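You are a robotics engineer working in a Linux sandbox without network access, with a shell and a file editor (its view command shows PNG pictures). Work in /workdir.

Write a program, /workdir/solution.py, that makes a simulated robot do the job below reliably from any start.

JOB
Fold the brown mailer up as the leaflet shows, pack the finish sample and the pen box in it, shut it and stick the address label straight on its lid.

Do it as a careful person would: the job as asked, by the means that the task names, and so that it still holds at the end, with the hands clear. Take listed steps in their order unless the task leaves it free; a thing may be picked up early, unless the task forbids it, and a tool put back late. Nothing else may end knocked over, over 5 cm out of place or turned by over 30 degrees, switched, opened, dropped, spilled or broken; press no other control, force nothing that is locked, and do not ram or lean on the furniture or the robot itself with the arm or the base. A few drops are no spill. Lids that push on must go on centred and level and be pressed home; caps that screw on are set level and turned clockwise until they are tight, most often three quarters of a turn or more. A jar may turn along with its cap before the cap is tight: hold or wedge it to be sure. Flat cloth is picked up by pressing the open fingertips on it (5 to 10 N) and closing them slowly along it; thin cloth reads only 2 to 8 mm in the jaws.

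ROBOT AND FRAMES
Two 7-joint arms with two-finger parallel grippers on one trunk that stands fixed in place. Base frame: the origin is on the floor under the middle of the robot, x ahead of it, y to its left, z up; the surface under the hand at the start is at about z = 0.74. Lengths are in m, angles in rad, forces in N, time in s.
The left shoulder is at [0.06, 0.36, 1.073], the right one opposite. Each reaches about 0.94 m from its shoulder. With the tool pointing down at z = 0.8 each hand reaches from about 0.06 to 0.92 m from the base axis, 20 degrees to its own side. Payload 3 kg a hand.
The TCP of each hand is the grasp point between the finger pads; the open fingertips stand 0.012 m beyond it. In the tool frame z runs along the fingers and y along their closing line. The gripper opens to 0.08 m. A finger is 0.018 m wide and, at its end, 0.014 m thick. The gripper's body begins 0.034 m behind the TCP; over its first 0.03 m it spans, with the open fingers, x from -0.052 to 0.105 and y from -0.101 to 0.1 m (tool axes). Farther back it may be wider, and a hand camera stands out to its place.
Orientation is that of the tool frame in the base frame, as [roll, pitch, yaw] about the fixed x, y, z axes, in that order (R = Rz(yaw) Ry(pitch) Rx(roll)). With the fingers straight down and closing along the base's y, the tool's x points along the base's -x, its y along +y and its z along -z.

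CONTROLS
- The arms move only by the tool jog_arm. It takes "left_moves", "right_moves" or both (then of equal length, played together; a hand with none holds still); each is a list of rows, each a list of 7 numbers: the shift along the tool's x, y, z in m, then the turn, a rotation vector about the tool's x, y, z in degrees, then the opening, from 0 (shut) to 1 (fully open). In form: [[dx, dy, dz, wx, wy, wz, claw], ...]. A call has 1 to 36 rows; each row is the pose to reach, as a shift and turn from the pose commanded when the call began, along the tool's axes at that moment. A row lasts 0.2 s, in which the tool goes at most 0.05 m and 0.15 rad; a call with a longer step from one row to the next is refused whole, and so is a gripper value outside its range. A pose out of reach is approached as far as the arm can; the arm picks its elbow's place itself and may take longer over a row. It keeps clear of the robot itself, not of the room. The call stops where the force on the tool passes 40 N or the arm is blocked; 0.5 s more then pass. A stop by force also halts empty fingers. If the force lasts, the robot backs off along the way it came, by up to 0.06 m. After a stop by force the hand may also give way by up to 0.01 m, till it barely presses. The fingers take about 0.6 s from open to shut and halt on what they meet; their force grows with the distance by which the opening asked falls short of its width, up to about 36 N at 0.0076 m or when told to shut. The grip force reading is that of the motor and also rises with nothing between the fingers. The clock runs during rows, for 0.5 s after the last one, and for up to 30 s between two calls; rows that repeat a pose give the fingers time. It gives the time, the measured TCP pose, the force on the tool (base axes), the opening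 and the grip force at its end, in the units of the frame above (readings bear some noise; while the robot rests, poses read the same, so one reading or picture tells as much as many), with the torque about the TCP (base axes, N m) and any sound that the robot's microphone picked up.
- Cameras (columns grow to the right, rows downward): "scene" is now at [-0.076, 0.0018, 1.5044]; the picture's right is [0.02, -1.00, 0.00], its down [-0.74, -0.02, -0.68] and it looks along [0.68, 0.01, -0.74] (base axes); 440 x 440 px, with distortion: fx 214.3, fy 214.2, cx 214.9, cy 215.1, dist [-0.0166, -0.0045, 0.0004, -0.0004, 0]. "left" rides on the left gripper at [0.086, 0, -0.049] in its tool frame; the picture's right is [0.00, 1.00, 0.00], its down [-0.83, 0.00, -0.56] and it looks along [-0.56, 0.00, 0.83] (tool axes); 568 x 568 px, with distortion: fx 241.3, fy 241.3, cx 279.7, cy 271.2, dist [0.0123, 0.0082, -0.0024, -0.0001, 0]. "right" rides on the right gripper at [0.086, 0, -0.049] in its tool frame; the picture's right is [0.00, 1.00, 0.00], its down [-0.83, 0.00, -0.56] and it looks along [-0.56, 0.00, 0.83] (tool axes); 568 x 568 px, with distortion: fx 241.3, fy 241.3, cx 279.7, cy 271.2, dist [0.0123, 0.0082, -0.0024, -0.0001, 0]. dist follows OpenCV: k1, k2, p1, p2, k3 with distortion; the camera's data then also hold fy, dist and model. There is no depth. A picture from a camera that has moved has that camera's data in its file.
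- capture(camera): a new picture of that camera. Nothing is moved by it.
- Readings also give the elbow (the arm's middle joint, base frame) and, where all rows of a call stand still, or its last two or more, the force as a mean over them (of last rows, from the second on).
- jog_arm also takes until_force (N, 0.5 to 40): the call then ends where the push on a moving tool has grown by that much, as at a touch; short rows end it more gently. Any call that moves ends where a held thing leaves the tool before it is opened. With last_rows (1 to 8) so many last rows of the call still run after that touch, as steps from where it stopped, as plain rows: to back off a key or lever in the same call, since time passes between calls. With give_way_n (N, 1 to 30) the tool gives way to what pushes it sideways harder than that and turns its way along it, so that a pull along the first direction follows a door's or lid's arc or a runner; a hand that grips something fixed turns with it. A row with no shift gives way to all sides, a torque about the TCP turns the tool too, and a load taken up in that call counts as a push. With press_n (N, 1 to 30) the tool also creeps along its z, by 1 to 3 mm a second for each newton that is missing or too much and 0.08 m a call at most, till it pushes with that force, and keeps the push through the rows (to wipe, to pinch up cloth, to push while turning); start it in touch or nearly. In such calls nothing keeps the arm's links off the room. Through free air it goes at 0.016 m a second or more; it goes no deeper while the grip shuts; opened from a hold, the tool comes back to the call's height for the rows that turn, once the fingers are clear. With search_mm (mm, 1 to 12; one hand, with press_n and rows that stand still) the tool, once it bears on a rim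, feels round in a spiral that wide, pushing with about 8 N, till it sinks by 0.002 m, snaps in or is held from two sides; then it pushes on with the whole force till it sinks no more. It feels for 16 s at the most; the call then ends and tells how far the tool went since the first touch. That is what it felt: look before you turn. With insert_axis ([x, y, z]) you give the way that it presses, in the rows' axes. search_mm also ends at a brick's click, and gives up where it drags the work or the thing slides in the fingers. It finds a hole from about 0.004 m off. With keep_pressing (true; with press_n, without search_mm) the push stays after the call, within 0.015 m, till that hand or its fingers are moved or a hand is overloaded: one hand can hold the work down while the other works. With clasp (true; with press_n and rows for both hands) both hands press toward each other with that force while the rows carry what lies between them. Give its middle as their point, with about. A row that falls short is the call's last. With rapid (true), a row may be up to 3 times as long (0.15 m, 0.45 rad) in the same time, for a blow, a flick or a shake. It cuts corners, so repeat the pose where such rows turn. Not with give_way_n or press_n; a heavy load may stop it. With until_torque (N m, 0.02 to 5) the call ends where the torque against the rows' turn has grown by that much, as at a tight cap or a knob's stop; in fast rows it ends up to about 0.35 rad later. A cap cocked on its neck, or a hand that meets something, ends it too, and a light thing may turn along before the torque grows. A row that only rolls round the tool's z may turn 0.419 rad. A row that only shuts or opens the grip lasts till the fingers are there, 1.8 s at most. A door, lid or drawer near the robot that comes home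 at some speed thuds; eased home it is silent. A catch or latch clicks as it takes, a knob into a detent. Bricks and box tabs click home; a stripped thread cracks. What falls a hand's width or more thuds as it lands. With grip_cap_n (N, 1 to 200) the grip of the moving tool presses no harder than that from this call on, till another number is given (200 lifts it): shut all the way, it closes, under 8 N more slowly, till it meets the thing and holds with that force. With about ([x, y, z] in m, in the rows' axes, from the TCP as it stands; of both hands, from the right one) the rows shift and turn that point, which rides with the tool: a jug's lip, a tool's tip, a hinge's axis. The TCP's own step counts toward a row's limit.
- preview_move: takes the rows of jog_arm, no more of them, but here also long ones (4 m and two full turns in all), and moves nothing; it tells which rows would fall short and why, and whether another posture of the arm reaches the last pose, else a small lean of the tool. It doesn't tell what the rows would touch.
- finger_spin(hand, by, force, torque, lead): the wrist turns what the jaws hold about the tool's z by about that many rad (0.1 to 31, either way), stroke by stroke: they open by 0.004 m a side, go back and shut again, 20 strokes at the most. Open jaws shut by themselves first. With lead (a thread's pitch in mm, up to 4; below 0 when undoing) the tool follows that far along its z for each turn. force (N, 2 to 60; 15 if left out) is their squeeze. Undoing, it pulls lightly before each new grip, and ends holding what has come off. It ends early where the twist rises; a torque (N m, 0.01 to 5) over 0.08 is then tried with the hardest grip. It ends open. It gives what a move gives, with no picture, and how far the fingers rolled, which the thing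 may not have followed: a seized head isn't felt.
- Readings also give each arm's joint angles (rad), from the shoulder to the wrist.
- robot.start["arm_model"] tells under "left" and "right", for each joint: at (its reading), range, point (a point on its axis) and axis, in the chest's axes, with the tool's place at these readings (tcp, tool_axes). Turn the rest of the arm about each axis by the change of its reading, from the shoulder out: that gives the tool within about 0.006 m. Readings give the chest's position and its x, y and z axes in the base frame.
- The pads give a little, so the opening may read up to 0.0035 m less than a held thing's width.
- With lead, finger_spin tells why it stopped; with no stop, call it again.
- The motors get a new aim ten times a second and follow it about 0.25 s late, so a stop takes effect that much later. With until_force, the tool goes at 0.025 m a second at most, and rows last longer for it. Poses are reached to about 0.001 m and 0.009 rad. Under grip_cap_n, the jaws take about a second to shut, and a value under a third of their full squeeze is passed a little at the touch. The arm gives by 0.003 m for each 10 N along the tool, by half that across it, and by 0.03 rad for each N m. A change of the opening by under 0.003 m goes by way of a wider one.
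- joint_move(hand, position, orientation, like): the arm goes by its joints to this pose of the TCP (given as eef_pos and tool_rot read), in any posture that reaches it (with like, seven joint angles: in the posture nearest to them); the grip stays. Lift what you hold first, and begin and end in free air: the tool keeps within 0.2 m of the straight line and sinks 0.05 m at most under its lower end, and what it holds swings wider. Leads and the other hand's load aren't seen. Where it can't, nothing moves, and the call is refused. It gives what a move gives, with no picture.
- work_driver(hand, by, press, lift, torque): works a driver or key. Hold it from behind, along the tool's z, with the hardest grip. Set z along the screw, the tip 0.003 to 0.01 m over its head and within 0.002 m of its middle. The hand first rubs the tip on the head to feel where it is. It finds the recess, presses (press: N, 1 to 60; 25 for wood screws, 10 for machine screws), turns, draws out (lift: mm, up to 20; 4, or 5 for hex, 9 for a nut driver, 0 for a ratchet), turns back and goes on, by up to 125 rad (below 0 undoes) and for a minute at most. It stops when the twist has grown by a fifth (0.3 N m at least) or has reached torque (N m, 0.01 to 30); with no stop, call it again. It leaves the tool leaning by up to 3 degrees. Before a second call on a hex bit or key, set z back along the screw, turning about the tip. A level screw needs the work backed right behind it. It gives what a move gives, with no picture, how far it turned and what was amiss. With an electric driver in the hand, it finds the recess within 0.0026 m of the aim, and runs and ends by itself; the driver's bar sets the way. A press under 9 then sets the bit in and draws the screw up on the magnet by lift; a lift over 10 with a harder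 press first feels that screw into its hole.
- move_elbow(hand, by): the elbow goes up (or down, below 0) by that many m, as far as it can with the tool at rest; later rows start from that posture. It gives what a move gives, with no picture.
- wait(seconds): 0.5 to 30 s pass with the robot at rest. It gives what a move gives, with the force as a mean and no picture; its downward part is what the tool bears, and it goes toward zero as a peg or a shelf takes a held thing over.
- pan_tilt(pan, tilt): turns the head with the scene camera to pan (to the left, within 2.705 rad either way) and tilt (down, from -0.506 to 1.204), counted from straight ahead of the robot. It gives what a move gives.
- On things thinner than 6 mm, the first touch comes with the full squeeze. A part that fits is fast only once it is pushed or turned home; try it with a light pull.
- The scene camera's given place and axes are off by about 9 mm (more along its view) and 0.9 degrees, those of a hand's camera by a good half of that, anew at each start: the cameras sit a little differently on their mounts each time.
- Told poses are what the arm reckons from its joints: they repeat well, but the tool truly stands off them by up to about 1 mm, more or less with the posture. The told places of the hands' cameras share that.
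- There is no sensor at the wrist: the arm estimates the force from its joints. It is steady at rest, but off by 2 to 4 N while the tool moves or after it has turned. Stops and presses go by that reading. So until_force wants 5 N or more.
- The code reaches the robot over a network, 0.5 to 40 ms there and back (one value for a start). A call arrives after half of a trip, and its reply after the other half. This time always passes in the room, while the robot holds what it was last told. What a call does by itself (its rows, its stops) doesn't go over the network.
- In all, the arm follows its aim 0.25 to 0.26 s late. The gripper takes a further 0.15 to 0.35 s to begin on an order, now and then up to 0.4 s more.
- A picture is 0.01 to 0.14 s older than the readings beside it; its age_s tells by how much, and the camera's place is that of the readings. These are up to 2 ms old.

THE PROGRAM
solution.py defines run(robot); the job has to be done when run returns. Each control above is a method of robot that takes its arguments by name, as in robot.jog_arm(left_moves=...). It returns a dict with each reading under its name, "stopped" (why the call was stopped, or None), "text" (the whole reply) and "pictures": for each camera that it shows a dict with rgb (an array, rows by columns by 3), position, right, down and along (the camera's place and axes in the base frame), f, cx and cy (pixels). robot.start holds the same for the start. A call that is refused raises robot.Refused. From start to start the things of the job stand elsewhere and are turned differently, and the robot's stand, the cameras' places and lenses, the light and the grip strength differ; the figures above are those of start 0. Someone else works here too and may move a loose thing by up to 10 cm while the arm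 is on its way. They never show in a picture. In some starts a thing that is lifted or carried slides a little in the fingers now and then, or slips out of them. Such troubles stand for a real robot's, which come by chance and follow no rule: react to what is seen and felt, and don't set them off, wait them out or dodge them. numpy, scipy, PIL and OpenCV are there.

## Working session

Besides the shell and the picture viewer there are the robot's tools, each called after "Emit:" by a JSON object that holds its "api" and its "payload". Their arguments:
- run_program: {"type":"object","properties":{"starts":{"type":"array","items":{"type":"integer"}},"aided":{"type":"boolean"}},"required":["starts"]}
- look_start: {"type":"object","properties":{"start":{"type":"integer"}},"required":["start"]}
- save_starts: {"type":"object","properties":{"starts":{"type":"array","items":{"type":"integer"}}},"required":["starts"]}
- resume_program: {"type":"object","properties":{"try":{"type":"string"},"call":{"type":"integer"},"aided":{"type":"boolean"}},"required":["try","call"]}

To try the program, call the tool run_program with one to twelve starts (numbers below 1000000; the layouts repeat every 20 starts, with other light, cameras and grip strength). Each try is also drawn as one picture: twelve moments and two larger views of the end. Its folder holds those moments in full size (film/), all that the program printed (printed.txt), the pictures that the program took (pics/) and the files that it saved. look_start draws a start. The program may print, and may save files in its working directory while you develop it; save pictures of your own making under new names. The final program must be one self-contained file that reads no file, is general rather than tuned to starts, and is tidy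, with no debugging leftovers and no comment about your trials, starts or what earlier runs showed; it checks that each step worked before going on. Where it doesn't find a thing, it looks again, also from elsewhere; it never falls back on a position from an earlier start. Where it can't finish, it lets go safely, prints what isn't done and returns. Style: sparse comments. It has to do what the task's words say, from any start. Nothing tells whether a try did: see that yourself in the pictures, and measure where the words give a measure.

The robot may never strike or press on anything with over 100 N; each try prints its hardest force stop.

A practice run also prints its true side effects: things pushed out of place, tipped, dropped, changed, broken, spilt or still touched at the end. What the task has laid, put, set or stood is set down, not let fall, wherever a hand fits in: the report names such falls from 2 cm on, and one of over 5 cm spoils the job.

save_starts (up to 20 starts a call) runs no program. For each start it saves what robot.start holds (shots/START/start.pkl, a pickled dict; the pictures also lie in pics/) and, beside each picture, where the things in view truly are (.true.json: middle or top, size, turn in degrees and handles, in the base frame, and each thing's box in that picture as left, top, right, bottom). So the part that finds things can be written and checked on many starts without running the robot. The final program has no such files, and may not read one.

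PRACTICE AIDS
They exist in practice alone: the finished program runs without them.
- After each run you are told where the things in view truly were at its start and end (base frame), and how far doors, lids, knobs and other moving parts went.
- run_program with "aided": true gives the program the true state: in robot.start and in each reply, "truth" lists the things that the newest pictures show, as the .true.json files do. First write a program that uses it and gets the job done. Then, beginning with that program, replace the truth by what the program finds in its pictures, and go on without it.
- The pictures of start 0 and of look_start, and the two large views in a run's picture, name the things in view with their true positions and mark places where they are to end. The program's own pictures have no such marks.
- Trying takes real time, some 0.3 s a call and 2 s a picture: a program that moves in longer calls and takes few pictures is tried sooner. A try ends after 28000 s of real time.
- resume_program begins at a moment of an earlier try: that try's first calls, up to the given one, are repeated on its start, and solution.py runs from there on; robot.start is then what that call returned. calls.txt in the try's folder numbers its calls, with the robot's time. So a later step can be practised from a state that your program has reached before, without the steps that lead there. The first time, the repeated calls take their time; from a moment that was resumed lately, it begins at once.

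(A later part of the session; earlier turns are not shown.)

```bash
cd /workdir && cat dev/close.py dev/label.py dev/aid.py dev/aid2.py
```

```text
HINGE = np.array([0, 53, 60.7])


def wing_grip(F, side, angle, g=0):
    u, v = 44 * cs(angle)
    return F.pose(HINGE + [side * (72 + u), -v - 2, 58], rot('z', -side * angle) * leaning(side, 10), g)


def wing_pose(F, side, u, v, g, lid=88):
    """The inner finger's pad, u outside the wing's crease and v inside the lid, which stands open by `lid`."""
    R = rot('x', 90 - lid)
    return on_pad(F, HINGE + R.apply([side * (72 + u), -v, 62]), R * from_side(side, 25), g, [0, -1, -1])


def both(pose, F, *rows):
    return {HAND[side]: [pose(F, side, *row) for row in rows] for side in HAND}


def approach(A, poses, height):
    """Brings the hands over poses(F) and looks again from there, until they find the mailer where it was."""
    for _ in range(3):
        F = A.F
        hover(A, poses(F), height)
        if A.locate().near(F, 8, 4):
            break
    return A.F


def take_wings(A):
    def grips(F):
        return {HAND[side]: wing_grip(F, side, 0, 40) for side in HAND}

    F = A.F
    hover(A, {HAND[side]: F.pose([side * 170, -20, 100], plumb(-90), 40) for side in HAND}, 0)
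    hover(A, {HAND[side]: grips(F)[HAND[side]].shifted(F.R.apply([side * 80, 0, 50])) for side in HAND}, 0)
    for _ in range(3):
        F = approach(A, grips, 180)
        for h in HANDS:
            A.swivel(h, 0)
        A.go({h: P.up(45) for h, P in grips(F).items()})
        if not A.move(grips(F), v=100):
            A.go(both(wing_grip, F, (0,)))
            if all(A.layers(h) == 1 for h in HANDS):
                return F
        A.go({h: A.cmd[h].gap(40) for h in HANDS})
    raise Failed("the lid's wings could not be gripped")


def crease_wings(A):
    A.go({'left': lookout(A.F, -1)})
    if not A.locate().near(bench(A, 345), 30, 10):
        settle(A)
    F = take_wings(A)
    show(A, 'wings', F, L=2)  #dbg
    for side in HAND:
        A.go({HAND[side]: [wing_grip(F, side, a) for a in steps(0, 100, 10)]})
        show(A, 'spun', F, **{'LR'[side > 0] + 'LW': 100})  #dbg
        A.go({HAND[side]: [wing_grip(F, side, a) for a in steps(100, 40, 10)]})
        show(A, 'back', F, **{'LR'[side > 0] + 'LW': 48})  #dbg
    A.go(both(wing_grip, F, (40, 30)))
    A.go({h: A.cmd[h].up(40) for h in HANDS}, v=100)
    A.go({HAND[side]: A.cmd[HAND[side]].shifted(F.R.apply([side * 70, 0, 0])) for side in HAND})
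    show(A, 'creased', F, LLW=50, RLW=50)  #dbg
    A.folds.update({'wing left': 40, 'wing right': 40})


def fold_wings(A):
    """Pinches both wings flat against the lid, so that they stay turned in; the left hand keeps its hold."""
    def at(*rows):
        return {HAND[side]: [wing_pose(F, side, *row) for row in rows] for side in loose}

    loose = list(HAND)
    for _ in range(4):
        F = approach(A, lambda F: {HAND[side]: wing_pose(F, side, 80, 12, 56) for side in loose}, 0)
        A.go(at((45, 12, 56)))
        show(A, 'beside', F)  #dbg
        A.go(at((32, 12, 56), (18, 22, 56), (0, 26, 44)), v=40)
        show(A, 'in', F, LLW=122, RLW=122)  #dbg
        A.go(at((-8, 25, 30), (-20, 18, 22)), v=15)
        show(A, 'deep', F, LLW=122, RLW=122)  #dbg
        A.go(at((-20, 1, 0)), v=15, jump=True)
        A.wait(0.5)
        show(A, 'pinch', F, LLW=172, RLW=172)  #dbg
        loose = [side for side in HAND if A.layers(HAND[side]) != 2]
        A.folds.update({'wing left': 172, 'wing right': 172})
        for side in loose or [1]:
            leave_wing(A, F, side, 88)
        if not loose:
            return
    raise Failed("the lid's wings could not be folded in")


def leave_wing(A, F, side, lid):
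    h = HAND[side]
    A.go({h: [wing_pose(F, side, *k, lid) for k in ((-17, 24, 30), (2, 26, 34))]}, v=20)
    A.go({h: wing_pose(F, side, 70, 26, 34, lid)})
    A.folds['wing' + SIDE[side]] = 97
    show(A, 'free', F, **{'LR'[side > 0] + 'LW': 95})  #dbg


def on_lid(lid, s):
    """A point (y, z) on the lid's outer face, s from its hinge."""
    return HINGE[1:] + s * cs(180 - lid) + 1.5 * cs(90 - lid)


def on_flap(lid, flap, r):
    return HINGE[1:] + 99.5 * cs(180 - lid) + r * cs(180 - lid + flap) + 1.5 * cs(90 - lid + flap)


def roof(F, lid, flap):
    """One fingertip on the tuck flap and the other on the lid."""
    tilt = np.interp(lid, (24, 60), (13, -9))
    r, s = 47.5 * cs([lid + tilt, flap - lid - tilt])[1] / cs(flap)[1]
    return F.pose([16, *(on_flap(lid, flap, r) + on_lid(lid, 99.5 - s)) / 2], rot('x', tilt) * plumb(0), 50)


def bend_flap(A):
    def pushing(flap):
        return on_pad(F, [16, *on_flap(60, flap, 44) + [14, 0]], plumb(0), 50, [0, -1, 0])

    F = A.locate()
    A.go({'left': [wing_pose(F, -1, -19, 1, 0, lid) for lid in steps(88, 60, 7)]})
    show(A, 'tilted', F, L=32)  #dbg
    hover(A, {'right': pushing(-25).shifted(F.R.apply([130, 0, 0]))}, 235)
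    hover(A, {'right': pushing(-25)}, 235)
    A.go({'right': [pushing(a) for a in steps(-40, 50, 15)]}, v=60)
    show(A, 'f50', F, TF=50)  #dbg
    A.go({'right': roof(F, 60, 112)}, v=40)
    show(A, 'roof', F, 'left', TF=112)  #dbg
    leave_wing(A, F, -1, 60)
    A.go({'left': steadying(F, 130, 75)})
    need(A.bent({'lid': 32, 'flap': 108}), 'the tuck flap could not be bent')


def steadying(F, x, z):
    """The lower edges of the left fingertips, spread along the left wall."""
    return F.pose([-x, 0, z], from_side(-1, 15), 64, (-9, 0, 12))


def steer_flap(A):
    """Holds the box down and lowers the lid, the tuck flap bent far enough to pass behind the front wall."""
    A.go({'left': steadying(A.F, 81, 68)}, v=80)
    need(A.move({'left': steadying(A.F, 81, 52)}, v=8, until_force=7), 'the left hand missed the wall')
    A.go({'left': A.cmd['left'].up(-4)}, v=8)
    show(A, 'steady z%.1f' % A.measured('left').p[2], A.F)  #dbg
    lid = 60
    for flap in (114, 119, 124):
        for goal in (40, 24):
            A.go({'right': [roof(A.F, angle, flap) for angle in steps(lid, goal, 10)]}, v=30)
            lid, A.folds['lid'] = goal, 88 - goal
            A.locate()
            show(A, 'steer %d %d: %.0f %.0f' % (lid, flap, A.seen['lid'], A.seen['flap']), A.F, L=92, TF=1)  #dbg
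            if A.seen['flap'] < 104:
                break
        else:
            return
    raise Failed('the tuck flap does not go in')


def shut_lid(A):
    def pressing(lid, lean):
        return on_pad(F, [16, *on_lid(lid, 52)], rot('x', lean) * plumb(0), 70, [0, 1, 0])

    F = A.F
    A.go({'right': pressing(21, 15)}, v=6, w=8)
    show(A, 'let', F, L=71, TF=104)  #dbg
    A.go({'right': pressing(8, 0)}, v=20)
    show(A, 'l8', F, L=84, TF=96)  #dbg
    A.move({'right': pressing(0, 0).up(-12)}, v=10, until_force=18)
    home = A.measured('right').p[2] - 12 < 62.5
    show(A, 'home z%.1f' % (A.measured('right').p[2] - 12), F, L=90, TF=90)  #dbg
    A.go({h: A.cmd[h].up(20) for h in HANDS}, v=40)
    A.go({'left': lookout(F, -1), 'right': A.cmd['right'].up(40)})
    shut = {'wing left': 90, 'wing right': 90, 'back': 91, 'lid': 91, 'flap': 89, 'front': 84}
    need(home and A.bent(shut), 'the lid does not stay shut')
    show(A, 'shut', F, BW=91, L=92, TF=88)  #dbg


LABEL_X = 19


def label_grip(L, y, z, g=0, slope=57, x=16):
    """The right hand at the label's near right corner, its pads sloping up toward the robot."""
    return L.pose([x, y, z], rot('x', 90 - slope) * rot('y', 75) * plumb(180), g)


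def upright(L):
    """The label's place, its y pointing into the feeder."""
    return L.moved(0, 0, 180) if wrap(L.yaw) > 0 else L


def feeder(A):
    return upright(A.places['address label']).point([0, 43, 0])


def on_feeder(A, L):
    view = A.see('right')
    *label, housing = (np.nanmedian(view.at(view.light, L.point(grid(-21, 22, y, y + 12, 75)))) for y in (0, 20, 50))
    print('feeder', (label - housing).round(1)); dump(A, 'feeder', [view], L=ft(L))  #dbg
    return min(label) - housing > 0.8


def peel_label(A):
    """Gets a finger under the label's free end, pinches it and draws it off the feeder."""
    park(A, -1)
    for _ in range(3):
        L = upright(find(A, 'address label')[0])
        A.swivel('right', 0)
        hover(A, {'right': label_grip(L, -7, 74, 48, x=85)}, 130)
        A.go({'right': label_grip(L, -7, 74, 48, x=85)}, v=100)
        if on_feeder(A, L):
            A.go({'right': label_grip(L, -7, 74, 48)}, v=50)
            A.go({'right': label_grip(L, -17, 86, 16)}, v=12)
            A.go({'right': label_grip(L, -19, 88)}, jump=True)
            A.wait(0.7)
            A.go({'right': [label_grip(L, 1, 128), label_grip(L, 1, 150)]}, v=30)
            A.go({'right': label_grip(L, 1, 150, x=75)}, v=100)
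            lab(A, 'off', L)  #dbg
            if not on_feeder(A, L):
                return
    raise Failed('the label did not come off its feeder')


def thumb(L, x, y, z):
    return L.pose([x, y, z], leaning(-1, 20), 0, (8.8, 0, 12))


def stick_label(A):
    """Lays the label's far end on the lid, holds it there and draws the sticky finger out from under the rest."""
    hover(A, {'left': lookout(A.F, -1)}, 120)
    A.go({'left': lookout(A.F, -1)})
    for _ in range(3):
        F = A.F
        A.go({'right': label_grip(F.moved(LABEL_X, 0), 5, 150)}, v=150)
        if A.locate(CAMERAS).near(F, 8, 4):
            break
    F, L = A.F, A.F.moved(LABEL_X, 0)
    hover(A, {'left': thumb(L, -70, 32, 90)}, 120)
    A.go({'right': label_grip(L, 5, 122), 'left': thumb(L, -70, 32, 90)}, v=60)
    lab(A, 'above', F)  #dbg
    A.go({'right': label_grip(L, -12, 92, slope=68)}, v=20)
    lab(A, 'laid', F)  #dbg
    A.go({'left': thumb(L, -17, 32, 70)}, v=100)
    A.move({'left': thumb(L, -17, 32, 52)}, v=10, until_force=8)
    A.go({'left': A.cmd['left'].up(-2)})
    A.go({'right': label_grip(L, -11, 92, 14, 68)})
    A.go({'right': label_grip(L, -40, 86, 14, 68)}, v=15)
    lab(A, 'pull', F)  #dbg
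    A.go({'right': label_grip(L, -60, 110, 14, 68, 150)})
    A.go({'left': thumb(L, -17, 32, 120)}, v=40)


def press_label(A):
    """Presses the label on all over, from the end that is stuck to the other."""
    L = A.F.moved(LABEL_X, 0)
    park(A, 1)
    hover(A, {'left': L.pose([0, 31, 70], plumb(-90))}, 110)
    for y in (31, 15, 0, -15, -31):
        for gap in (0, 28):
            P = L.pose([0, y, 70], plumb(-90), gap)
            A.go({'left': [A.cmd['left'].up(10), P]}, v=50)
            need(A.move({'left': P.up(-20)}, v=12, until_force=7), 'the lid gives way under the label')
            show(A, 'dab z%.1f' % (A.measured('left').p[2] - 12), A.F)  #dbg
    A.go({'left': A.cmd['left'].up(12)}, v=30)
    A.go({'left': L.pose([0, 20, 150], plumb(-90), 80)})
    lab(A, 'done', A.F, 'left')  #dbg
    F = A.locate(('left', 'scene'))
    share, found = A.outline(A.views[0], 'address label', F.moved(LABEL_X, 2), 61)
    print('label %.2f' % share, F.local(found.o).round(1), '%.1f' % (found.yaw - F.yaw))  #dbg
    need(share > 0.6 and found.near(F.moved(LABEL_X, 2), 15, 5), 'the label does not lie straight on the lid')
    park(A, -1)
VERB=0; JOINTS=0; FINE=[]
KNOWN={}
def things(A):
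    KNOWN.update({t['name']:t for t in A.r.get('truth',[])}); return KNOWN
def tframe(A,name='brown mailer'):
    m=things(A)[name]; yaw=m['yaw']; T={t['name']:t for t in A.r['truth']}
    if name=='brown mailer' and all(abs(t.get('now',0))<1 for n,t in T.items() if 'front' not in n) and 'brown mailer tuck flap' in T:
        d=np.array(T['brown mailer tuck flap']['pivot'])-m['centre']; yaw=np.degrees(np.arctan2(d[1],d[0]))-90
    return Frame(m['centre'][0]*1000,m['centre'][1]*1000,yaw)
def short(n): return ''.join(w[0] for w in n.split()[2:]).upper()
def show(A,tag,F=None,cam=None,only=None,**ang):
    if cam:
        for c in cam.split(): A.look(c)
    T={t['name']:t for t in A.r.get('truth',[])}
    s=f"{tag} t={A.r['time']:.0f}"
    if 'brown mailer' in T:
        m=T['brown mailer']; F_=F or BASE
        s+=" M(%.0f %.0f %.0f) %.0f/%s"%(*F_.local(np.array(m['centre'])*1000-[0,0,TABLE]),wrap(m['yaw']-F_.yaw),m['tilt'])
    now={short(n):round(t['now']) for n,t in sorted(T.items()) if 'now' in t}
    s+=' '+' '.join(f"{n}={a}" for n,a in now.items() if (abs(a-LAST.get(n,0))>1 or n in ang) and n not in FINE)
    s+=''.join(' %s?'%n for n in ang if n not in now)
    if FINE: s+=' ['+' '.join('%.1f'%t['now'] for k in FINE for n,t in T.items() if short(n)==k)+']'
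    LAST.update({n:a for n,a in now.items() if abs(a-LAST.get(n,0))>1 or n in ang})
    for h in HANDS:
        f=(F or BASE).R.inv().apply(A.force(h))
        s+=' %s(%.0f %.0f %.0f|%.1f)'%(h[0],*f,A.r[h+'_finger_gap']*1000)
        if F is not None and VERB:
            m=A.measured(h); e=(*F.R.inv().apply(m.p-A.cmd[h].p),np.degrees((m.R*A.cmd[h].R.inv()).magnitude()))
            if np.abs(e).max()>1.5: s+='e(%.0f %.0f %.0f/%.0f)'%e
    for h in HANDS:
        q=A.r[h+'_joint angles']
        if abs(q[5])<0.15: s+=' SING'+h[0]+str([round(x,1) for x in q]).replace(' ','')
    if JOINTS: s+=' q'+' '.join(str([round(q,1) for q in A.r[h+'_joint angles']]).replace(' ','') for h in HANDS)
    extra=[l for l in A.r['text'].split('\n') if 'sound' in l.lower() or 'click' in l.lower() or 'heard' in l.lower()]
    print(s.replace('-0 ','0 ').replace('-0)','0)').replace('-0|','0|'),*extra)
LAST={}
def run(robot):
    try: trial(robot)
    except Failed as e:
        print('FAILED',str(e)[:60])
        for c in('scene','left','right'): robot.capture(camera=c)
import json
LOG={}; RESUME={}
class Arms(Arms):
    def __init__(s,robot):
        super().__init__(robot); k='%.1f'%robot.start['time']
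        if RESUME and robot.start['time']>0:
            k=min(RESUME,key=lambda t:abs(float(t)-robot.start['time'])); s.cmd={h:Pose(v[:3],Rot.from_rotvec(v[3:6]),v[6]) for h,v in RESUME[k].items()}; LOG[k]=RESUME[k]
    def force(s,h): return np.array(s.r[h+'_ft_force'])
    def note(s): LOG['%.2f'%s.r['time']]={h:np.r_[P.p,P.R.as_rotvec(),P.g].round(5).tolist() for h,P in s.cmd.items()}
    def move(s,*a,**k):
        w=super().move(*a,**k); s.note(); return w
    def wait(s,t): super().wait(t); s.note()
    def swivel(s,*a,**k): super().swivel(*a,**k); s.note()
def run(robot):
    try: trial(robot)
    except Failed as e:
        print('FAILED',str(e)[:70])
        for c in('scene','left','right'): robot.capture(camera=c)
    finally: json.dump(LOG,open('cmd.json','w'))
def lab(A,tag,F,cam='right'):
    if 'truth' not in A.r: return show(A,tag,None if F.o[1]<-150 else F)
    for c in cam.split(): A.look(c)
    for t in A.r['truth']:
        if t['name']=='address label': print(tag,'t=%.1f'%A.r['time'],'label (%.1f %.1f %.1f)'%tuple(F.local(np.array(t['centre'])*1000-[0,0,TABLE])),'yaw %.0f'%wrap(t['yaw']-F.yaw),{k:v for k,v in t.items() if k not in('name','centre','yaw','box')},*[' %s(%.0f %.0f %.0f|%.1f)'%(h[0],*F.R.inv().apply(A.force(h)),A.r[h+'_finger_gap']*1000) for h in HANDS])


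import pickle,base64,zlib
def tnow(A):
    return {t['name'][13:]:t['now'] for t in A.r.get('truth',[]) if 'now' in t}
TN={'front':'front wall','back':'back wall','lid':'lid','flap':'tuck flap',**{a+' '+s:s+' '+b for s in HANDS for a,b in(('front ear','front ear'),('back ear','back ear'),('wing','lid wing'),('outer','outer wall'),('ridge','wall top'),('inner','inner wall'))}}
DUMP=1; ND=[0]
def dump(A,kind,views,**k):
    if DUMP: ND[0]+=1; pickle.dump(dict(kind=kind,t=A.r['time'],views=[(v.picture,v.mount,v.grey_,v.hands) for v in views],truth=dict(FRESH),**k),open('d%02d.pkl'%ND[0],'wb'))
FRESH={}
def ft(F): return (*F.o[:2],F.yaw)
def verify(A,name,I,view,txt):
    t=FRESH.get(name); dump(A,name,[view],I=I and ft(I))
    if I: print(name[:3],txt,'(%.0f %.0f %.0f)'%ft(I) if I else None,'err %.1f %.1f %.1f'%(*(I.o[:2]-np.array(t['centre'][:2])*1000),wrap(I.yaw-t['yaw'],180)) if t and I else '')
WAS={}
def watch(A):
    for t in A.r.get('truth',[]):
        n=t['name']
        if n not in('finish sample','pen box','brown mailer','label feeder'): continue
        p=np.array(t['centre'])*1000-[0,0,TABLE]; P=A.measured('left'); q=P.R.inv().apply(p-P.p)
        held=n[0] in 'fp' and np.linalg.norm(q)<60 and A.cmd['left'].g==0 and P.g>(40 if n[0]=='f' else 20)
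        v=np.r_[q,wrap(t['yaw']-P.R.as_euler('xyz',degrees=True)[2]+45,180)-45,t['tilt']] if held else np.r_[p,t['yaw'],t['tilt']]
        o=WAS.get(n)
        if o is None or o[0]!=held or np.abs(wrap(o[1]-v)).max()>(25 if n[0]=='b' else 2.5):
            WAS[n]=held,v
            if o is not None and (n[0]!='b' or A.F and np.linalg.norm(A.F.o-p)>25 and min(A.cmd[h].p[2] for h in HANDS)>100): print('  ',n[:3],'held' if held else 'at','t=%.0f'%A.r['time'],*['%.0f'%x for x in v])
    if A.r.get('heard'): print('   heard',A.r['heard'])
class View(View):
    def __init__(s,p,m,g,h=()): s.grey_=g; super().__init__(p,m,g,h)
class Cell(Cell):
    def move(s,*a,**k):
        FRESH.clear(); w=super().move(*a,**k); watch(s); return w
    def see(s,c):
        v=super().see(c); FRESH.update({t['name']:t for t in s.r.get('truth',[])}); return v
    def match(s,views,F,folds,*a,**k):
        r=super().match(views,F,folds,*a,**k); dump(s,'mailer',views,F=ft(F),folds=dict(folds)); G=r[1]
        o='loc#%d t=%.0f %.2f d(%.1f %.1f %.1f)'%(ND[0],s.r['time'],r[0],*F.local(G.o)[:2],G.yaw-F.yaw); t=FRESH.get('brown mailer')
        if t: o+=' err(%.1f %.1f %.1f)'%(*-G.local(np.array(t['centre'])*1000)[:2],wrap(G.yaw-t['yaw']))
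        for n,a in r[2].items():
            t=FRESH.get('brown mailer '+TN[n],{}).get('now')
            if abs(a-folds[n])>7 or t is not None and abs(t-a)>7: o+=' %s=%.0f'%(short('b m '+TN[n]),a)+('/%.0f'%t if t is not None else '')
        print(o); return r
HOOK=lambda A:0; CUR=[]; STATE=None; STAGES=(0,99)
def enc(v): return ('F',*ft(v)) if isinstance(v,Frame) else ('P',v.p,v.R.as_rotvec(),v.g) if isinstance(v,Pose) else {k:enc(x) for k,x in v.items()} if isinstance(v,dict) else v
def dec(v): return {k:dec(x) for k,x in v.items()} if isinstance(v,dict) else v if not isinstance(v,tuple) else Frame(*v[1:]) if v[0]=='F' else Pose(v[1],Rot.from_rotvec(v[2]),v[3])
def trial(robot):
    global VERB; VERB=1; A=Cell(robot); CUR.append(A)
    if STATE: A.__dict__.update(dec(pickle.loads(zlib.decompress(base64.b64decode(STATE)))))
    HOOK(A)
    for i,step in enumerate([s for _,ss in JOB for s in ss]+[None]):
        if i<STAGES[0]: continue
        open('state%d.txt'%i,'w').write(base64.b64encode(zlib.compress(pickle.dumps(enc({k:v for k,v in A.__dict__.items() if k not in('robot','r','views')})))).decode())
        print('== s%d'%i,*[str([round(q,1) for q in A.r[h+'_joint angles']]).replace(' ','') for h in HANDS],'t=%.1f'%A.r['time'])
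        if i>STAGES[1] or not step: break
        step(A)
def run(robot):
    try: trial(robot)
    except Failed as e:
        print('FAILED',str(e)[:90])
        for c in('scene','left','right'): robot.capture(camera=c)
        withdraw(CUR[0])
import builtins,sys
def print(*a,**k):
    if 'robot_link' not in sys.argv[0] and 'solution' not in sys.argv[0]: return builtins.print(*a,**k)
    with open('log.txt','a') as f: builtins.print(*a,**k,file=f)
    if str(a[0])[:4] in('FAIL','Not ','Done'): builtins.print(*a,**k)
```

```bash
cd /workdir && W=240 ./lg 096_start543210 2 | tail -14; echo; W=240 ./lg 101_start543210 | head -20; tail -12 runs/096_start543210/calls.txt | cut -c1-260
```

```text
== s2 [-0.1,0.3,-0.1,2.2,0.0,0.5,1.4] [-0.2,0.0,0.0,2.5,0.0,0.6,1.2] t=70.5
loc#11 t=75 0.99 d(-0.2 -0.4 0.0)
dragged 289 t=92  l(0 5 13|0.0)e(-1 3 4/1) r(6 4 14|0.0)e(1 2 5/0)
loc#12 t=95 0.98 d(-1.8 8.4 -2.0)
dragged 272 t=108  l(-1 6 10|0.0)e(0 4 4/1) r(0 -5 13|0.0)e(-1 0 5/0)
loc#13 t=111 0.94 d(-4.2 5.2 -3.5)
dragged 288 t=119  l(-2 6 15|0.0)e(-1 4 5/1) r(1 4 12|0.0)e(-1 2 5/0) SINGl[-0.1,0.3,0.6,3.0,-0.1,0.1,0.8]
untwist left [-0.466, 0.106, 1.037, 3.0, 0.316, 0.253, 0.525] [-0.726, -0.01, 0.724, 2.189, 0.009, 0.96, -0.003]
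[-0.724, -0.01, 0.724, 2.189, 0.009, 0.962, -0.003]
loc#14 t=129 0.94 d(-0.6 2.5 -0.2)
== s3 [-0.5,-0.1,0.9,2.8,0.4,0.7,0.3] [0.3,0.1,0.4,2.5,0.2,0.7,0.8] t=129.1
under t=146  l(0 0 9|56.4)e(0 1 4/0) r(0 0 2|54.0)
STOP 147.3 stopped in row 4 (left hand): the force on the tool passed its limit at 40 N (the readings [] []
FAILED a move was cut short: stopped in row 4 (left hand): the force on the tool passed its limit

== s3 [-0.5,-0.1,0.9,2.8,0.4,0.7,0.3] [0.3,0.1,0.4,2.5,0.2,0.7,0.8] t=129.1
mv t=133 M(1 1 2) 0/0  l(0 0 -3|56.4) r(0 2 4|53.7) q[-0.4,0.5,0.8,2.4,-0.3,0.3,-1.0] [0.7,0.2,0.5,2.6,-1.1,0.5,0.6]
mv t=140 M(1 1 2) 0/0  l(1 2 -2|56.4) r(-2 2 2|53.7) q[0.5,0.3,0.0,2.4,0.8,0.4,-1.8] [-0.1,0.7,1.3,2.5,-1.5,1.0,0.8]
mv t=141 M(1 1 2) 0/0  l(1 -2 0|56.4) r(-2 1 4|53.7) q[0.4,0.5,0.1,2.3,0.9,0.3,-1.9] [0.1,0.8,1.1,2.5,-1.6,1.0,0.9]
mv t=142 M(1 1 2) 0/0  l(0 -3 9|56.7)e(0 0 4/0) r(-1 0 4|53.7) q[0.4,0.5,0.1,2.3,0.9,0.3,-1.9] [0.1,0.8,1.1,2.5,-1.6,1.0,0.9]
mv t=146 M(1 5 24) 0/15 BW=6 FW=2 L=9 l(1 1 6|56.4)e(0 1 4/0) r(0 -1 2|54.0) q[0.4,0.5,0.1,2.3,0.9,0.3,-1.9] [0.1,0.7,1.1,2.5,-1.7,1.1,1.0]
under t=146 M(1 5 24) 0/15  l(1 1 6|56.4)e(0 1 4/0) r(0 -1 2|54.0) q[0.4,0.5,0.1,2.3,0.9,0.3,-1.9] [0.1,0.7,1.1,2.5,-1.7,1.1,1.0]
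mv t=148 M(1 9 23) 0/15 BW=8 FW=4 l(1 2 6|56.2)e(-1 2 4/0) r(-1 2 3|19.7) q[0.4,0.5,0.1,2.3,0.9,0.3,-1.9] [0.2,0.7,1.1,2.5,-1.7,1.1,1.0]
mv t=150 M(2 -4 9) 0/8 FW=46 l(0 0 -2|56.4) r(-1 0 4|2.4) q[0.2,0.4,-0.0,2.4,0.8,0.5,-2.1] [0.2,0.7,1.1,2.5,-1.7,1.1,1.0]
fgrip t=151 M(2 -4 9) 0/8  l(1 0 -2|56.4) r(0 1 5|2.4) q[0.2,0.4,-0.0,2.4,0.8,0.5,-2.1] [0.2,0.7,1.1,2.5,-1.7,1.1,1.0]
mv t=153 M(1 1 5) 0/4 BW=4 FW=85 l(0 0 -1|56.4) r(-2 1 3|2.4) q[0.2,0.4,-0.0,2.4,0.8,0.5,-2.1] [-0.2,0.9,1.2,2.4,-1.3,0.8,0.4]
STOP 154.4 stopped in row 6 (right hand): the force on the tool changed by as much as was asked; the  [] []
mv t=154 M(2 2 2) 0/0 BW=0 FW=88 l(0 -1 -1|56.4) r(-1 0 1|2.4) q[0.2,0.4,-0.0,2.4,0.8,0.5,-2.1] [-0.2,0.9,1.1,2.4,-1.3,0.8,0.4]
time: 154.4
left_eef_pos: [0.5427, 0.2403, 0.8122]
left_tool_rot: [3.14, 0.315, 1.564]
left_ft_force: [-0.5, 0.2, -1.0]
left_wrist_torque: [-0.09, -0.32, 0.11]
left_finger_gap: 0.0564
left_finger_force: 0.1
81 140.5 s jog_arm
82 141.4 s jog_arm
83 142.8 s jog_arm
84 146.1 s jog_arm
85 147.3 s jog_arm
86 147.3 s capture
87 147.4 s capture
88 147.4 s capture
89 148.5 s jog_arm
90 150.7 s jog_arm
91 152.0 s jog_arm
92 154.1 s jog_arm
```

```bash
cd /workdir && cat off.py dm.py mont.py lg t12.py; for d in runs/096_*; do echo $d $(grep -c STOP $(find $d -name log.txt)); grep STOP $(find $d -name log.txt) | grep -v "push on" | cut -c1-150 | grep -v "grown\|touch" | head; done
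```

```text
import pickle,glob,sys,numpy as np
G={}; exec(open('/workdir/solution.py').read(),G); G['DUMP']=0; globals().update({k:v for k,v in G.items() if not k.startswith('__')})
def load(run,n):
    d=pickle.load(open(glob.glob(f'/workdir/runs/{run}/**/d{n:02d}.pkl',recursive=True)[0],'rb'))
    d['views']=[View(*v) for v in d['views']]; FRESH.clear(); FRESH.update(d['truth']); return d
def cell(d):
    A=Cell.__new__(Cell); A.folds=d.get('folds',{}); A.r={'time':d['t']}; return A
import sys,cv2,numpy as np
from off import load
run=sys.argv[1]; size=int(sys.argv[2]); cols=int(sys.argv[3]); ims=[]
for a in sys.argv[4:]:
    n,*k=a.split(':'); d=load(run,int(n))
    for i,v in enumerate(d['views']):
        if not k or str(i) in k[0]: ims.append(cv2.resize(np.asarray(v.picture['rgb'],np.uint8),(size,size),interpolation=cv2.INTER_AREA))
while len(ims)%cols: ims.append(ims[0]*0)
cv2.imwrite('pics/a.png',np.vstack([np.hstack(ims[i:i+cols]) for i in range(0,len(ims),cols)])[...,::-1])
import sys,glob
from PIL import Image,ImageDraw
def mont(f,cols=3,size=568,out='pics/a.png'):
    rows=(len(f)+cols-1)//cols
    W=Image.new('RGB',(size*cols,size*rows))
    for i,x in enumerate(f):
        im=Image.open(x)
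        if 'scene' not in x and '/pics/' in x: im=im.rotate(180)
        im=im.resize((size,size),Image.LANCZOS); ImageDraw.Draw(im).text((4,4),x.split('/')[-1],fill=(255,255,0))
        W.paste(im,((i%cols)*size,(i//cols)*size))
    W.save(out)
if __name__=='__main__':
    f=sorted(glob.glob(f'runs/{sys.argv[1]}*/pics/*.png')); f=[x for x in f if '/000_' not in x]
    print(len(f))
    if len(sys.argv)>2: f=eval('f[%s]'%sys.argv[2])
    mont(f,int(sys.argv[3]) if len(sys.argv)>3 else 3,int(sys.argv[4]) if len(sys.argv)>4 else 568, sys.argv[5] if len(sys.argv)>5 else 'pics/a.png')
#!/bin/bash
# lg RUN_startN [first [last]] : log of those stages
f=$(find /workdir/runs/$1 -name log.txt); awk -v a=${2:-0} -v b=${3:-99} '/^== s/{s=substr($2,2)+0} s>=a&&s<=b' $f | cut -c1-${W:-170}
import cv2,glob,numpy as np
R=[]
for f in glob.glob('shots/*/pics/000_*.png'):
    i=cv2.imread(f); g=cv2.cvtColor(i,cv2.COLOR_BGR2GRAY).astype(float)
    noise=np.median(np.abs(g-cv2.GaussianBlur(g,(0,0),1.5))); 
    a=np.abs(cv2.Sobel(cv2.GaussianBlur(g,(0,0),0.6),-1,1,0)); b=np.abs(cv2.Sobel(cv2.GaussianBlur(g,(0,0),2.5),-1,1,0))
    R.append((f,i.mean(),(i.max(2)>=250).mean(),noise,np.percentile(a,99.7)/np.percentile(b,99.7),np.log(i[...,2].mean()/i[...,0].mean())))
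pick=[]
for k,n in enumerate(('mean','sat','noise','sharp','r/b'),1):
    S=sorted(R,key=lambda r:r[k]); print(n,' '.join('%s%s:%.2f'%(r[0].split('/')[1],r[0].split('_')[-1][0],r[k]) for r in S[:5]+[S[len(S)//2]]+S[-7:]))
    pick+= [r[0] for r in {1:S[:2]+S[-3:],2:[],3:S[-1:],4:S[:2],5:[]}[k]]
ims=[cv2.resize(cv2.imread(f),(360,360)) for f in pick[:8]]; print(pick)
cv2.imwrite('pics/a.png',np.vstack([np.hstack(ims[:4]),np.hstack(ims[4:])]))
runs/096_start1003 17
STOP 190.9 stopped in row 7 (right hand): the force on the tool changed by as much as was asked; the  [] []
STOP 222.6 stopped in row 12 (left hand): the force on the tool changed by as much as was asked; the  [] []
STOP 334.4 stopped in row 9 (left hand): the force on the tool changed by as much as was asked; the c [] []
STOP 417.8 stopped in row 9 (right hand): the force on the tool changed by as much as was asked; the  [] []
STOP 537.8 stopped in row 6 (left hand): the force on the tool changed by as much as was asked; the c [] []
STOP 549.8 stopped in row 10 (right hand): the force on the tool changed by as much as was asked; the [] []
STOP 595.6 stopped in row 6 (left hand): the force on the tool changed by as much as was asked; the c [] []
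STOP 613.7 stopped in row 6 (left hand): the force on the tool changed by as much as was asked; the c [] []
STOP 616.8 stopped in row 6 (left hand): the force on the tool changed by as much as was asked; the c [] []
STOP 619.6 stopped in row 6 (left hand): the force on the tool changed by as much as was asked; the c [] []
runs/096_start140 17
STOP 138.4 stopped in row 10 (right hand): the force on the tool changed by as much as was asked; the [] []
STOP 170.0 stopped in row 14 (left hand): the force on the tool changed by as much as was asked; the  [] []
STOP 284.0 stopped in row 7 (left hand): the force on the tool changed by as much as was asked; the c [] []
STOP 399.7 stopped in row 7 (right hand): the force on the tool changed by as much as was asked; the  [] []
STOP 538.8 stopped in row 6 (left hand): the force on the tool changed by as much as was asked; the c [] []
STOP 551.1 stopped in row 10 (right hand): the force on the tool changed by as much as was asked; the [] []
STOP 598.1 stopped in row 6 (left hand): the force on the tool changed by as much as was asked; the c [] []
STOP 616.5 stopped in row 5 (left hand): the force on the tool changed by as much as was asked; the c [] []
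STOP 619.6 stopped in row 6 (left hand): the force on the tool changed by as much as was asked; the c [] []
STOP 623.0 stopped in row 6 (left hand): the force on the tool changed by as much as was asked; the c [] []
runs/096_start20004 17
STOP 99.2 stopped in row 11 (right hand): the force on the tool changed by as much as was asked; the [] []
STOP 132.9 stopped in row 13 (left hand): the force on the tool changed by as much as was asked; the  [] []
STOP 245.5 stopped in row 8 (left hand): the force on the tool changed by as much as was asked; the c [] []
STOP 331.8 stopped in row 8 (right hand): the force on the tool changed by as much as was asked; the  [] []
STOP 451.6 stopped in row 7 (left hand): the force on the tool changed by as much as was asked; the c [] []
STOP 463.3 stopped in row 10 (right hand): the force on the tool changed by as much as was asked; the [] []
STOP 508.2 stopped in row 7 (left hand): the force on the tool changed by as much as was asked; the c [] []
STOP 526.2 stopped in row 6 (left hand): the force on the tool changed by as much as was asked; the c [] []
STOP 529.3 stopped in row 6 (left hand): the force on the tool changed by as much as was asked; the c [] []
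STOP 532.1 stopped in row 6 (left hand): the force on the tool changed by as much as was asked; the c [] []
runs/096_start258 17
STOP 157.2 stopped in row 11 (right hand): the force on the tool changed by as much as was asked; the [] []
STOP 189.3 stopped in row 13 (left hand): the force on the tool changed by as much as was asked; the  [] []
STOP 298.4 stopped in row 9 (left hand): the force on the tool changed by as much as was asked; the c [] []
STOP 381.0 stopped in row 9 (right hand): the force on the tool changed by as much as was asked; the  [] []
STOP 498.4 stopped in row 6 (left hand): the force on the tool changed by as much as was asked; the c [] []
STOP 510.5 stopped in row 10 (right hand): the force on the tool changed by as much as was asked; the [] []
STOP 555.2 stopped in row 6 (left hand): the force on the tool changed by as much as was asked; the c [] []
STOP 573.2 stopped in row 6 (left hand): the force on the tool changed by as much as was asked; the c [] []
STOP 576.3 stopped in row 6 (left hand): the force on the tool changed by as much as was asked; the c [] []
STOP 579.0 stopped in row 5 (left hand): the force on the tool changed by as much as was asked; the c [] []
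runs/096_start315 0
runs/096_start4556 17
STOP 129.5 stopped in row 11 (right hand): the force on the tool changed by as much as was asked; the [] []
STOP 162.5 stopped in row 14 (left hand): the force on the tool changed by as much as was asked; the  [] []
STOP 272.5 stopped in row 9 (left hand): the force on the tool changed by as much as was asked; the c [] []
STOP 356.0 stopped in row 9 (right hand): the force on the tool changed by as much as was asked; the  [] []
STOP 478.1 stopped in row 7 (left hand): the force on the tool changed by as much as was asked; the c [] []
STOP 490.8 stopped in row 10 (right hand): the force on the tool changed by as much as was asked; the [] []
STOP 535.3 stopped in row 6 (left hand): the force on the tool changed by as much as was asked; the c [] []
STOP 553.4 stopped in row 6 (left hand): the force on the tool changed by as much as was asked; the c [] []
STOP 556.5 stopped in row 6 (left hand): the force on the tool changed by as much as was asked; the c [] []
STOP 559.8 stopped in row 6 (left hand): the force on the tool changed by as much as was asked; the c [] []
runs/096_start543210 1
STOP 147.3 stopped in row 4 (left hand): the force on the tool passed its limit at 40 N (the readings [] []
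runs/096_start712 17
STOP 124.6 stopped in row 9 (right hand): the force on the tool changed by as much as was asked; the  [] []
STOP 154.1 stopped in row 12 (left hand): the force on the tool changed by as much as was asked; the  [] []
STOP 266.6 stopped in row 9 (left hand): the force on the tool changed by as much as was asked; the c [] []
STOP 351.9 stopped in row 9 (right hand): the force on the tool changed by as much as was asked; the  [] []
STOP 469.9 stopped in row 7 (left hand): the force on the tool changed by as much as was asked; the c [] []
STOP 481.2 stopped in row 10 (right hand): the force on the tool changed by as much as was asked; the [] []
STOP 526.6 stopped in row 6 (left hand): the force on the tool changed by as much as was asked; the c [] []
STOP 544.9 stopped in row 7 (left hand): the force on the tool changed by as much as was asked; the c [] []
STOP 548.0 stopped in row 6 (left hand): the force on the tool changed by as much as was asked; the c [] []
STOP 550.9 stopped in row 6 (left hand): the force on the tool changed by as much as was asked; the c [] []
runs/096_start777777 17
STOP 120.4 stopped in row 9 (right hand): the force on the tool changed by as much as was asked; the  [] []
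STOP 154.2 stopped in row 13 (left hand): the force on the tool changed by as much as was asked; the  [] []
STOP 270.3 stopped in row 9 (left hand): the force on the tool changed by as much as was asked; the c [] []
STOP 357.7 stopped in row 9 (right hand): the force on the tool changed by as much as was asked; the  [] []
STOP 480.0 stopped in row 7 (left hand): the force on the tool changed by as much as was asked; the c [] []
STOP 492.5 stopped in row 10 (right hand): the force on the tool changed by as much as was asked; the [] []
STOP 539.5 stopped in row 6 (left hand): the force on the tool changed by as much as was asked; the c [] []
STOP 558.4 stopped in row 6 (left hand): the force on the tool changed by as much as was asked; the c [] []
STOP 561.4 stopped in row 5 (left hand): the force on the tool changed by as much as was asked; the c [] []
STOP 564.4 stopped in row 7 (left hand): the force on the tool changed by as much as was asked; the c [] []
runs/096_start90013 17
STOP 178.4 stopped in row 10 (right hand): the force on the tool changed by as much as was asked; the [] []
STOP 213.3 stopped in row 13 (left hand): the force on the tool changed by as much as was asked; the  [] []
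STOP 326.0 stopped in row 9 (left hand): the force on the tool changed by as much as was asked; the c [] []
STOP 411.2 stopped in row 10 (right hand): the force on the tool changed by as much as was asked; the [] []
STOP 531.0 stopped in row 7 (left hand): the force on the tool changed by as much as was asked; the c [] []
STOP 542.9 stopped in row 10 (right hand): the force on the tool changed by as much as was asked; the [] []
STOP 589.3 stopped in row 7 (left hand): the force on the tool changed by as much as was asked; the c [] []
STOP 607.8 stopped in row 6 (left hand): the force on the tool changed by as much as was asked; the c [] []
STOP 611.0 stopped in row 6 (left hand): the force on the tool changed by as much as was asked; the c [] []
STOP 614.0 stopped in row 7 (left hand): the force on the tool changed by as much as was asked; the c [] []
```

```bash
cd /workdir && ls runs/096_start543210; ls runs/096_start543210/*/ | head -40; cat runs/096_start543210/printed.txt | head; grep -rh "passed its limit" runs/*/files/log.txt runs/*/log.txt runs/*/printed.txt 2>/dev/null | wc -l; grep -rl "passed its limit" runs --include=log.txt --include=printed.txt | head -40
```

```text
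calls.txt
d01.pkl
d02.pkl
d03.pkl
d04.pkl
d05.pkl
d06.pkl
d07.pkl
d08.pkl
d09.pkl
d10.pkl
d11.pkl
d12.pkl
d13.pkl
d14.pkl
film
film.png
log.txt
pics
printed.txt
solution.py
state0.txt
state1.txt
state2.txt
state3.txt
runs/096_start543210/film/:
00_0s.png
01_9s.png
02_19s.png
03_40s.png
04_52s.png
05_63s.png
06_77s.png
07_92s.png
08_107s.png
09_127s.png
10_141s.png
11_154s.png

runs/096_start543210/pics/:
000_left.json
000_left.png
000_right.json
000_right.png
000_scene.json
000_scene.png
001_scene.json
001_scene.png
003_left.json
003_left.png
004_right.json
004_right.png
007_left.json
007_left.png
008_right.json
008_right.png
010_scene.json
010_scene.png
013_right.json
013_right.png
015_left.json
015_left.png
026_left.json
026_left.png
029_left.json
FAILED a move was cut short: stopped in row 4 (left hand): the force on the tool passed its limit
41
runs/011_start8/printed.txt
runs/047_start16/printed.txt
runs/088_start33/log.txt
runs/056_start16/printed.txt
runs/007_start8/printed.txt
runs/046_start16/printed.txt
runs/018_start4/printed.txt
runs/020_start4/printed.txt
runs/087_start23/log.txt
runs/084_start23/log.txt
runs/009_start8/printed.txt
runs/085_start26/printed.txt
runs/061_start16/printed.txt
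runs/074_start19/log.txt
runs/017_start4/printed.txt
runs/082_start21/log.txt
runs/082_start21/printed.txt
runs/072_start19/log.txt
runs/084_start31/log.txt
runs/045_start16/printed.txt
runs/084_start26/log.txt
runs/084_start26/printed.txt
runs/086_start23/printed.txt
runs/012_start0/printed.txt
runs/025_start16/printed.txt
runs/010_start0/printed.txt
runs/096_start543210/log.txt
runs/096_start543210/printed.txt
runs/074_start11/log.txt
runs/010_start8/printed.txt
runs/020_start14/printed.txt
runs/072_start3/log.txt
```

```bash
cd /workdir && for f in $(grep -l "passed its limit" runs/*/log.txt); do echo $f; grep -B1 -A1 "passed its limit" $f | grep -v FAILED| cut -c1-170; done; cat fake.py | head -80; cat mock.py
```

```text
runs/072_start19/log.txt
loc#11 t=72 0.98 d(-2.7 1.4 1.7) err(-0.7 0.4 -0.1)
STOP 86.5 stopped in row 14 (right hand): the force on the tool passed its limit at 40 N (the readin [] []
dragged 243 t=86 M(16 -13 1) 4/0  l(1 -3 5|0.0) r(-2 -1 0|14.0) SINGl[-0.5,0.5,0.5,2.6,-0.4,0.1,-1.2] SINGr[0.3,0.6,0.3,2.4,-0.1,0.1,-0.8]
runs/072_start3/log.txt
loc#17 t=147 0.90 d(40.3 11.9 10.7) err(0.2 -0.6 -0.5)
STOP 158.3 stopped in row 27 (left hand): the force on the tool passed its limit at 40 N (the reading [] []
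dragged 236 t=158 M(3 9 2) 4/0  l(-4 -1 3|0.0) r(3 2 -1|0.0) SINGl[-0.0,0.4,0.4,2.7,0.9,0.1,-2.1] SINGr[0.4,0.5,0.3,2.5,0.0,0.0,-0.9]
runs/074_start11/log.txt
loc#16 t=102 0.97 d(-3.5 -0.9 -0.9) err(0.5 -0.9 0.1)
STOP 117.1 stopped in row 34 (left hand): the force on the tool passed its limit at 40 N (the reading [] []
dragged 226 t=117 M(-61 37 2) -39/0  l(0 -3 0|14.0) r(0 0 0|0.0)
runs/074_start19/log.txt
loc#11 t=70 0.96 d(-2.7 1.7 2.8) err(0.3 0.1 0.1)
STOP 78.6 stopped in row 23 (left hand): the force on the tool passed its limit at 40 N (the reading [] []
dragged 265 t=79 M(63 -89 1) 22/0  l(1 2 0|1.2) r(1 -1 1|0.0)
runs/082_start21/log.txt
loc#1 t=355 0.99 d(-0.4 -0.3 -0.7) err(-0.4 1.7 0.3) LWT=90/80 LIW=90/99
STOP 358.7 stopped in row 4 (left hand): the force on the tool passed its limit at 50 N (the readings [] []
runs/084_start23/log.txt
loc#14 t=111 0.97 d(10.0 -3.0 3.5) err(-1.5 -1.4 -0.4)
STOP 116.5 stopped in row 7 (left hand): the force on the tool passed its limit at 40 N (the readings [] []
dragged 283 t=116 M(40 21 1) 47/0  l(0 1 -1|13.9) r(0 1 2|0.0)
runs/084_start26/log.txt
loc#18 t=305 0.95 d(-0.9 -2.6 3.8) err(1.4 -0.7 0.2) RBE=93/102 RFE=93/172
STOP 306.7 stopped in row 1 (left hand): the force on the tool passed its limit at 40 N (the readings [] []
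runs/084_start31/log.txt
pinch t=338 M(1 -2 3) -1/1 BW=80 RBE=172 l(-1 -1 4|8.8)e(0 0 2/1) r(2 0 4|4.6)
STOP 340.9 stopped in row 13 (left hand): the force on the tool passed its limit at 41 N (the reading [] []
z21.5 t=344 M(1 -1 2) -1/0 BW=87 FW=87 LIW=109 LWT=71 l(-3 0 0|9.1) r(1 -3 0|3.8)
runs/087_start23/log.txt
loc#1 t=113 0.96 d(-0.6 -1.2 -0.2) err(-0.6 -1.2 -0.4)
STOP 120.8 stopped in row 15 (right hand): the force on the tool passed its limit at 40 N (the readin [] []
dragged 283 t=121 M(20 4 1) 3/0  l(-2 0 -1|0.0) r(1 -1 1|13.9)
runs/088_start33/log.txt
loc#12 t=98 0.85 d(6.0 -1.4 2.7)
STOP 113.9 stopped in row 15 (right hand): the force on the tool passed its limit at 40 N (the readin [] []
dragged 283 t=114  l(1 0 1|0.0) r(0 0 2|14.0)
runs/096_start543210/log.txt
under t=146  l(0 0 9|56.4)e(0 1 4/0) r(0 0 2|54.0)
STOP 147.3 stopped in row 4 (left hand): the force on the tool passed its limit at 40 N (the readings [] []
"""offline kinematic check: python fake.py EDGE label_x label_y label_yaw [-s a b] [-q] [-v] [-d tags]"""
import sys
from kin import *
G={}; exec(open('solution.py').read(),G); Pose=G['Pose']; HANDS=G['HANDS']; Frame=G['Frame']
class MF:
    def __init__(s,F,z=0): s.R=F.R; s.o=F.o/1000+[0,0,.74+z/1000]; s.yaw=F.yaw
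class Fake:
    class Refused(Exception): pass
    def __init__(s,q=None):
        s.q={h:(ARM[h].at.copy() if q is None else np.array(q[h])) for h in HANDS}; s.P={}; s.t=0; s.rows=[]; s.ang={}; s.extra={}; s.shots=[]; s.F=None
        for h in HANDS:
            t,R,_,_=ARM[h].fk(s.q[h]); s.P[h]=Pose(t,Rot.from_matrix(R),0.08)
        s.start={**S,**s.read()}
    def read(s):
        r={'stopped':None,'time':s.t,'text':'','pictures':{c:None for c in('left','right','scene')}}
        for h in HANDS: r.update({h+'_eef_pos':s.P[h].p,h+'_tool_rot':s.P[h].R.as_euler('xyz'),h+'_finger_gap':max(s.P[h].g,0.003),h+'_ft_force':[0,0,0],h+'_joint angles':s.q[h]})
        return r
    def jog_arm(s,**k):
        M={h:k[h+'_moves'] for h in HANDS if h+'_moves' in k}; P0=dict(s.P)
        for i in range(len(next(iter(M.values())))):
            err={}
            for h,m in M.items():
                r=m[i]; P=Pose(P0[h].p+P0[h].R.apply(r[:3]),P0[h].R*Rot.from_rotvec(r[3:6],degrees=True),r[6]*.08)
                s.q[h],err[h]=ARM[h].ik(P.p,P.R.as_matrix(),s.q[h]); s.P[h]=P
            s.rows.append((dict(s.P),dict(s.q),err)); s.t+=0.2
        s.t+=0.5; return s.read()
    def joint_move(s,hand,position,orientation,like=None):
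        h=hand; R=Rot.from_euler('xyz',orientation); q0=s.q[h]; q,e=ARM[h].ik(np.array(position),R.as_matrix(),q0 if like is None else np.array(like),it=100)
        for t in np.linspace(0,1,8):
            s.q[h]=q0+t*(q-q0); p,Q,_,_=ARM[h].fk(s.q[h]); s.P[h]=Pose(p,Rot.from_matrix(Q),s.P[h].g); s.rows.append((dict(s.P,jm=1),dict(s.q),{h:e}))
        s.t+=2; return s.read()
    def wait(s,seconds): s.t+=seconds; return s.read()
    def capture(s,camera): return s.read()
def chainof(n): return [] if n is None else [n]+chainof(PAN[n][0])
def show(A,tag,F=None,cam=None,**ang):
    s=A.robot; moved={n for n,a in ang.items() if a!=s.ang.get(n,0)}; s.ang.update(ang); W={}; lim={}
    if F is not None and s.F is not None and F is not s.F or 'Z' in moved: moved.add('B')
    s.F=F=F if F and F.o[1]>-150 else s.F or A.F
    for i,(P,q,err) in enumerate(s.rows):
        T=scene(MF(F,s.ang.get('Z',0)),s.ang,{h:P[h] for h in HANDS},q,s.extra)
        for (a,b),d in gaps(T,0.018).items():
            if b in PAN and ('-p' not in sys.argv or d>5) or b=='table' and (d>4 or 'tip' in a): continue
            if 'tip' in a and b in PAN and (d>-2.0 or b in moved or b=='B' or not any(s.ang.get(n,0) for n in chainof(b))): continue
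            if b in PAN and i<len(s.rows)-1 and moved&set(chainof(b)): continue
            if '-a' not in sys.argv and (b[1:2]=='.' and d>(26 if a[2:] in ('j6','fore','l6') or b[2:] in ('j6','fore','l6') else 9.5) or b=='feeder' and d>(1.5 if STAGE==16 else 12)): continue
            if d<W.get((a,b),(99,))[0]: W[a,b]=(d,i)
        for h in err:
            m=np.minimum(q[h]-ARM[h].rng[:,0],ARM[h].rng[:,1]-q[h]); j=m.argmin()
            if err[h]>1e-3: lim[h]='%s UNREACH j%d %.3f@%d'%(h,j+1,err[h],i)
            elif m[j]<0.08 and h not in lim: lim[h]='%s near j%d'%(h,j+1)
            if abs(q[h][5])<0.12 and 'jm' not in P: lim[h+'s']='%s SING'%h
    if W or lim or '-v' in sys.argv: print(f's{STAGE} {tag} n={len(s.rows)}',*lim.values(),*[f'{a}/{b}={d:.0f}@{i}' for (a,b),(d,i) in sorted(W.items(),key=lambda k:k[1])[:3]],*([str(s.q[h].round(1).tolist()).replace(' ','') for h in HANDS] if '-q' in sys.argv else []))
    if s.rows: s.shots.append((str(tag),T,F))
    s.rows=[]
G['show']=G['lab']=show; G['touch_down']=lambda A,h,d:34 if h=='right' else 23; G['fork']=lambda A,h:A.grip(h,0); G['need']=lambda *a:None
edge,lx,ly,lyaw=map(float,sys.argv[1:5]); R=Fake(); A=G['Cell'](R); A.edge=edge; A.F=Frame(edge+70,80,-90); L=Frame(lx,ly,lyaw)
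A.places={'address label':L,'finish sample':Frame(590,450,180),'pen box':Frame(610,450,270)}
R.extra={'feeder':(*L.point([0,43,0])[:2]/1000,lyaw),'leaflet':(edge/1000+.525,0,-90)}
A.locate=lambda *a,**k:A.F; A.see=lambda c:None; G['inspect']=lambda A,v,n,p:(A.places[n],G['TOPS'][n][-1]); G['holds']=lambda *a:True
exec(open('mock.py').read())
a,b=map(int,sys.argv[sys.argv.index('-s')+1:][:2]) if '-s' in sys.argv else (2,99)
for STAGE,step in enumerate([s for _,ss in G['JOB'] for s in ss]):
    if a<=STAGE<=b: step(A); show(A,'end')
print('total',round(R.t))
if '-d' in sys.argv:
    want=sys.argv[sys.argv.index('-d')+1].split(','); ims=[]
    for tag,T,F in R.shots:
        if tag in want:
            c=F.point([0,0,70])/1000+[0,0,.74]; im=np.vstack([draw(T,c,F.yaw-90,15,800,360),draw(T,c,F.yaw,10,800,360),draw(T,c,F.yaw-90,88,800,360)]); cv2.putText(im,tag,(3,14),0,0.5,(0,0,0)); ims.append(im)
    cv2.imwrite('pics/a.png',np.hstack(ims)[...,::-1])

import inspect as _i
A.bent=lambda f:A.folds.update(f) or True
A.pinch=lambda h:A.grip(h,0) or True
def _lay(h):
    n=_i.stack()[1].function
    return 2 if n=='fold_ear' else 4 if A.cmd[h].g>0 or A.cmd[h].p[2]>100 else 1
A.layers=_lay; G['dump']=lambda *a,**k:None
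G['Cell'].clicks=property(lambda s:1,lambda s,v:None)
G['piled']=lambda *a:True; G['slide']=lambda A:0; G['on_feeder']=lambda A,L:A.cmd['right'].g>0; A.views=[None]; A.outline=lambda v,n,p,t:(1,p)
def _lay(h):
    n=_i.stack()[1].function; m=_i.stack()[2].function
    return 2 if n in('fold_ear','fold_wings') else 1 if m=='take_wings' else 4 if A.cmd[h].g>0 or A.cmd[h].p[2]>100 else 1
A.layers=_lay
G['fork']=lambda A,h:A.grip(h,0) or True
if '-s' in sys.argv and int(sys.argv[sys.argv.index('-s')+1])>=10: A.F=G['bench'](A,345)
A.seen={'lid':50,'flap':112}
```

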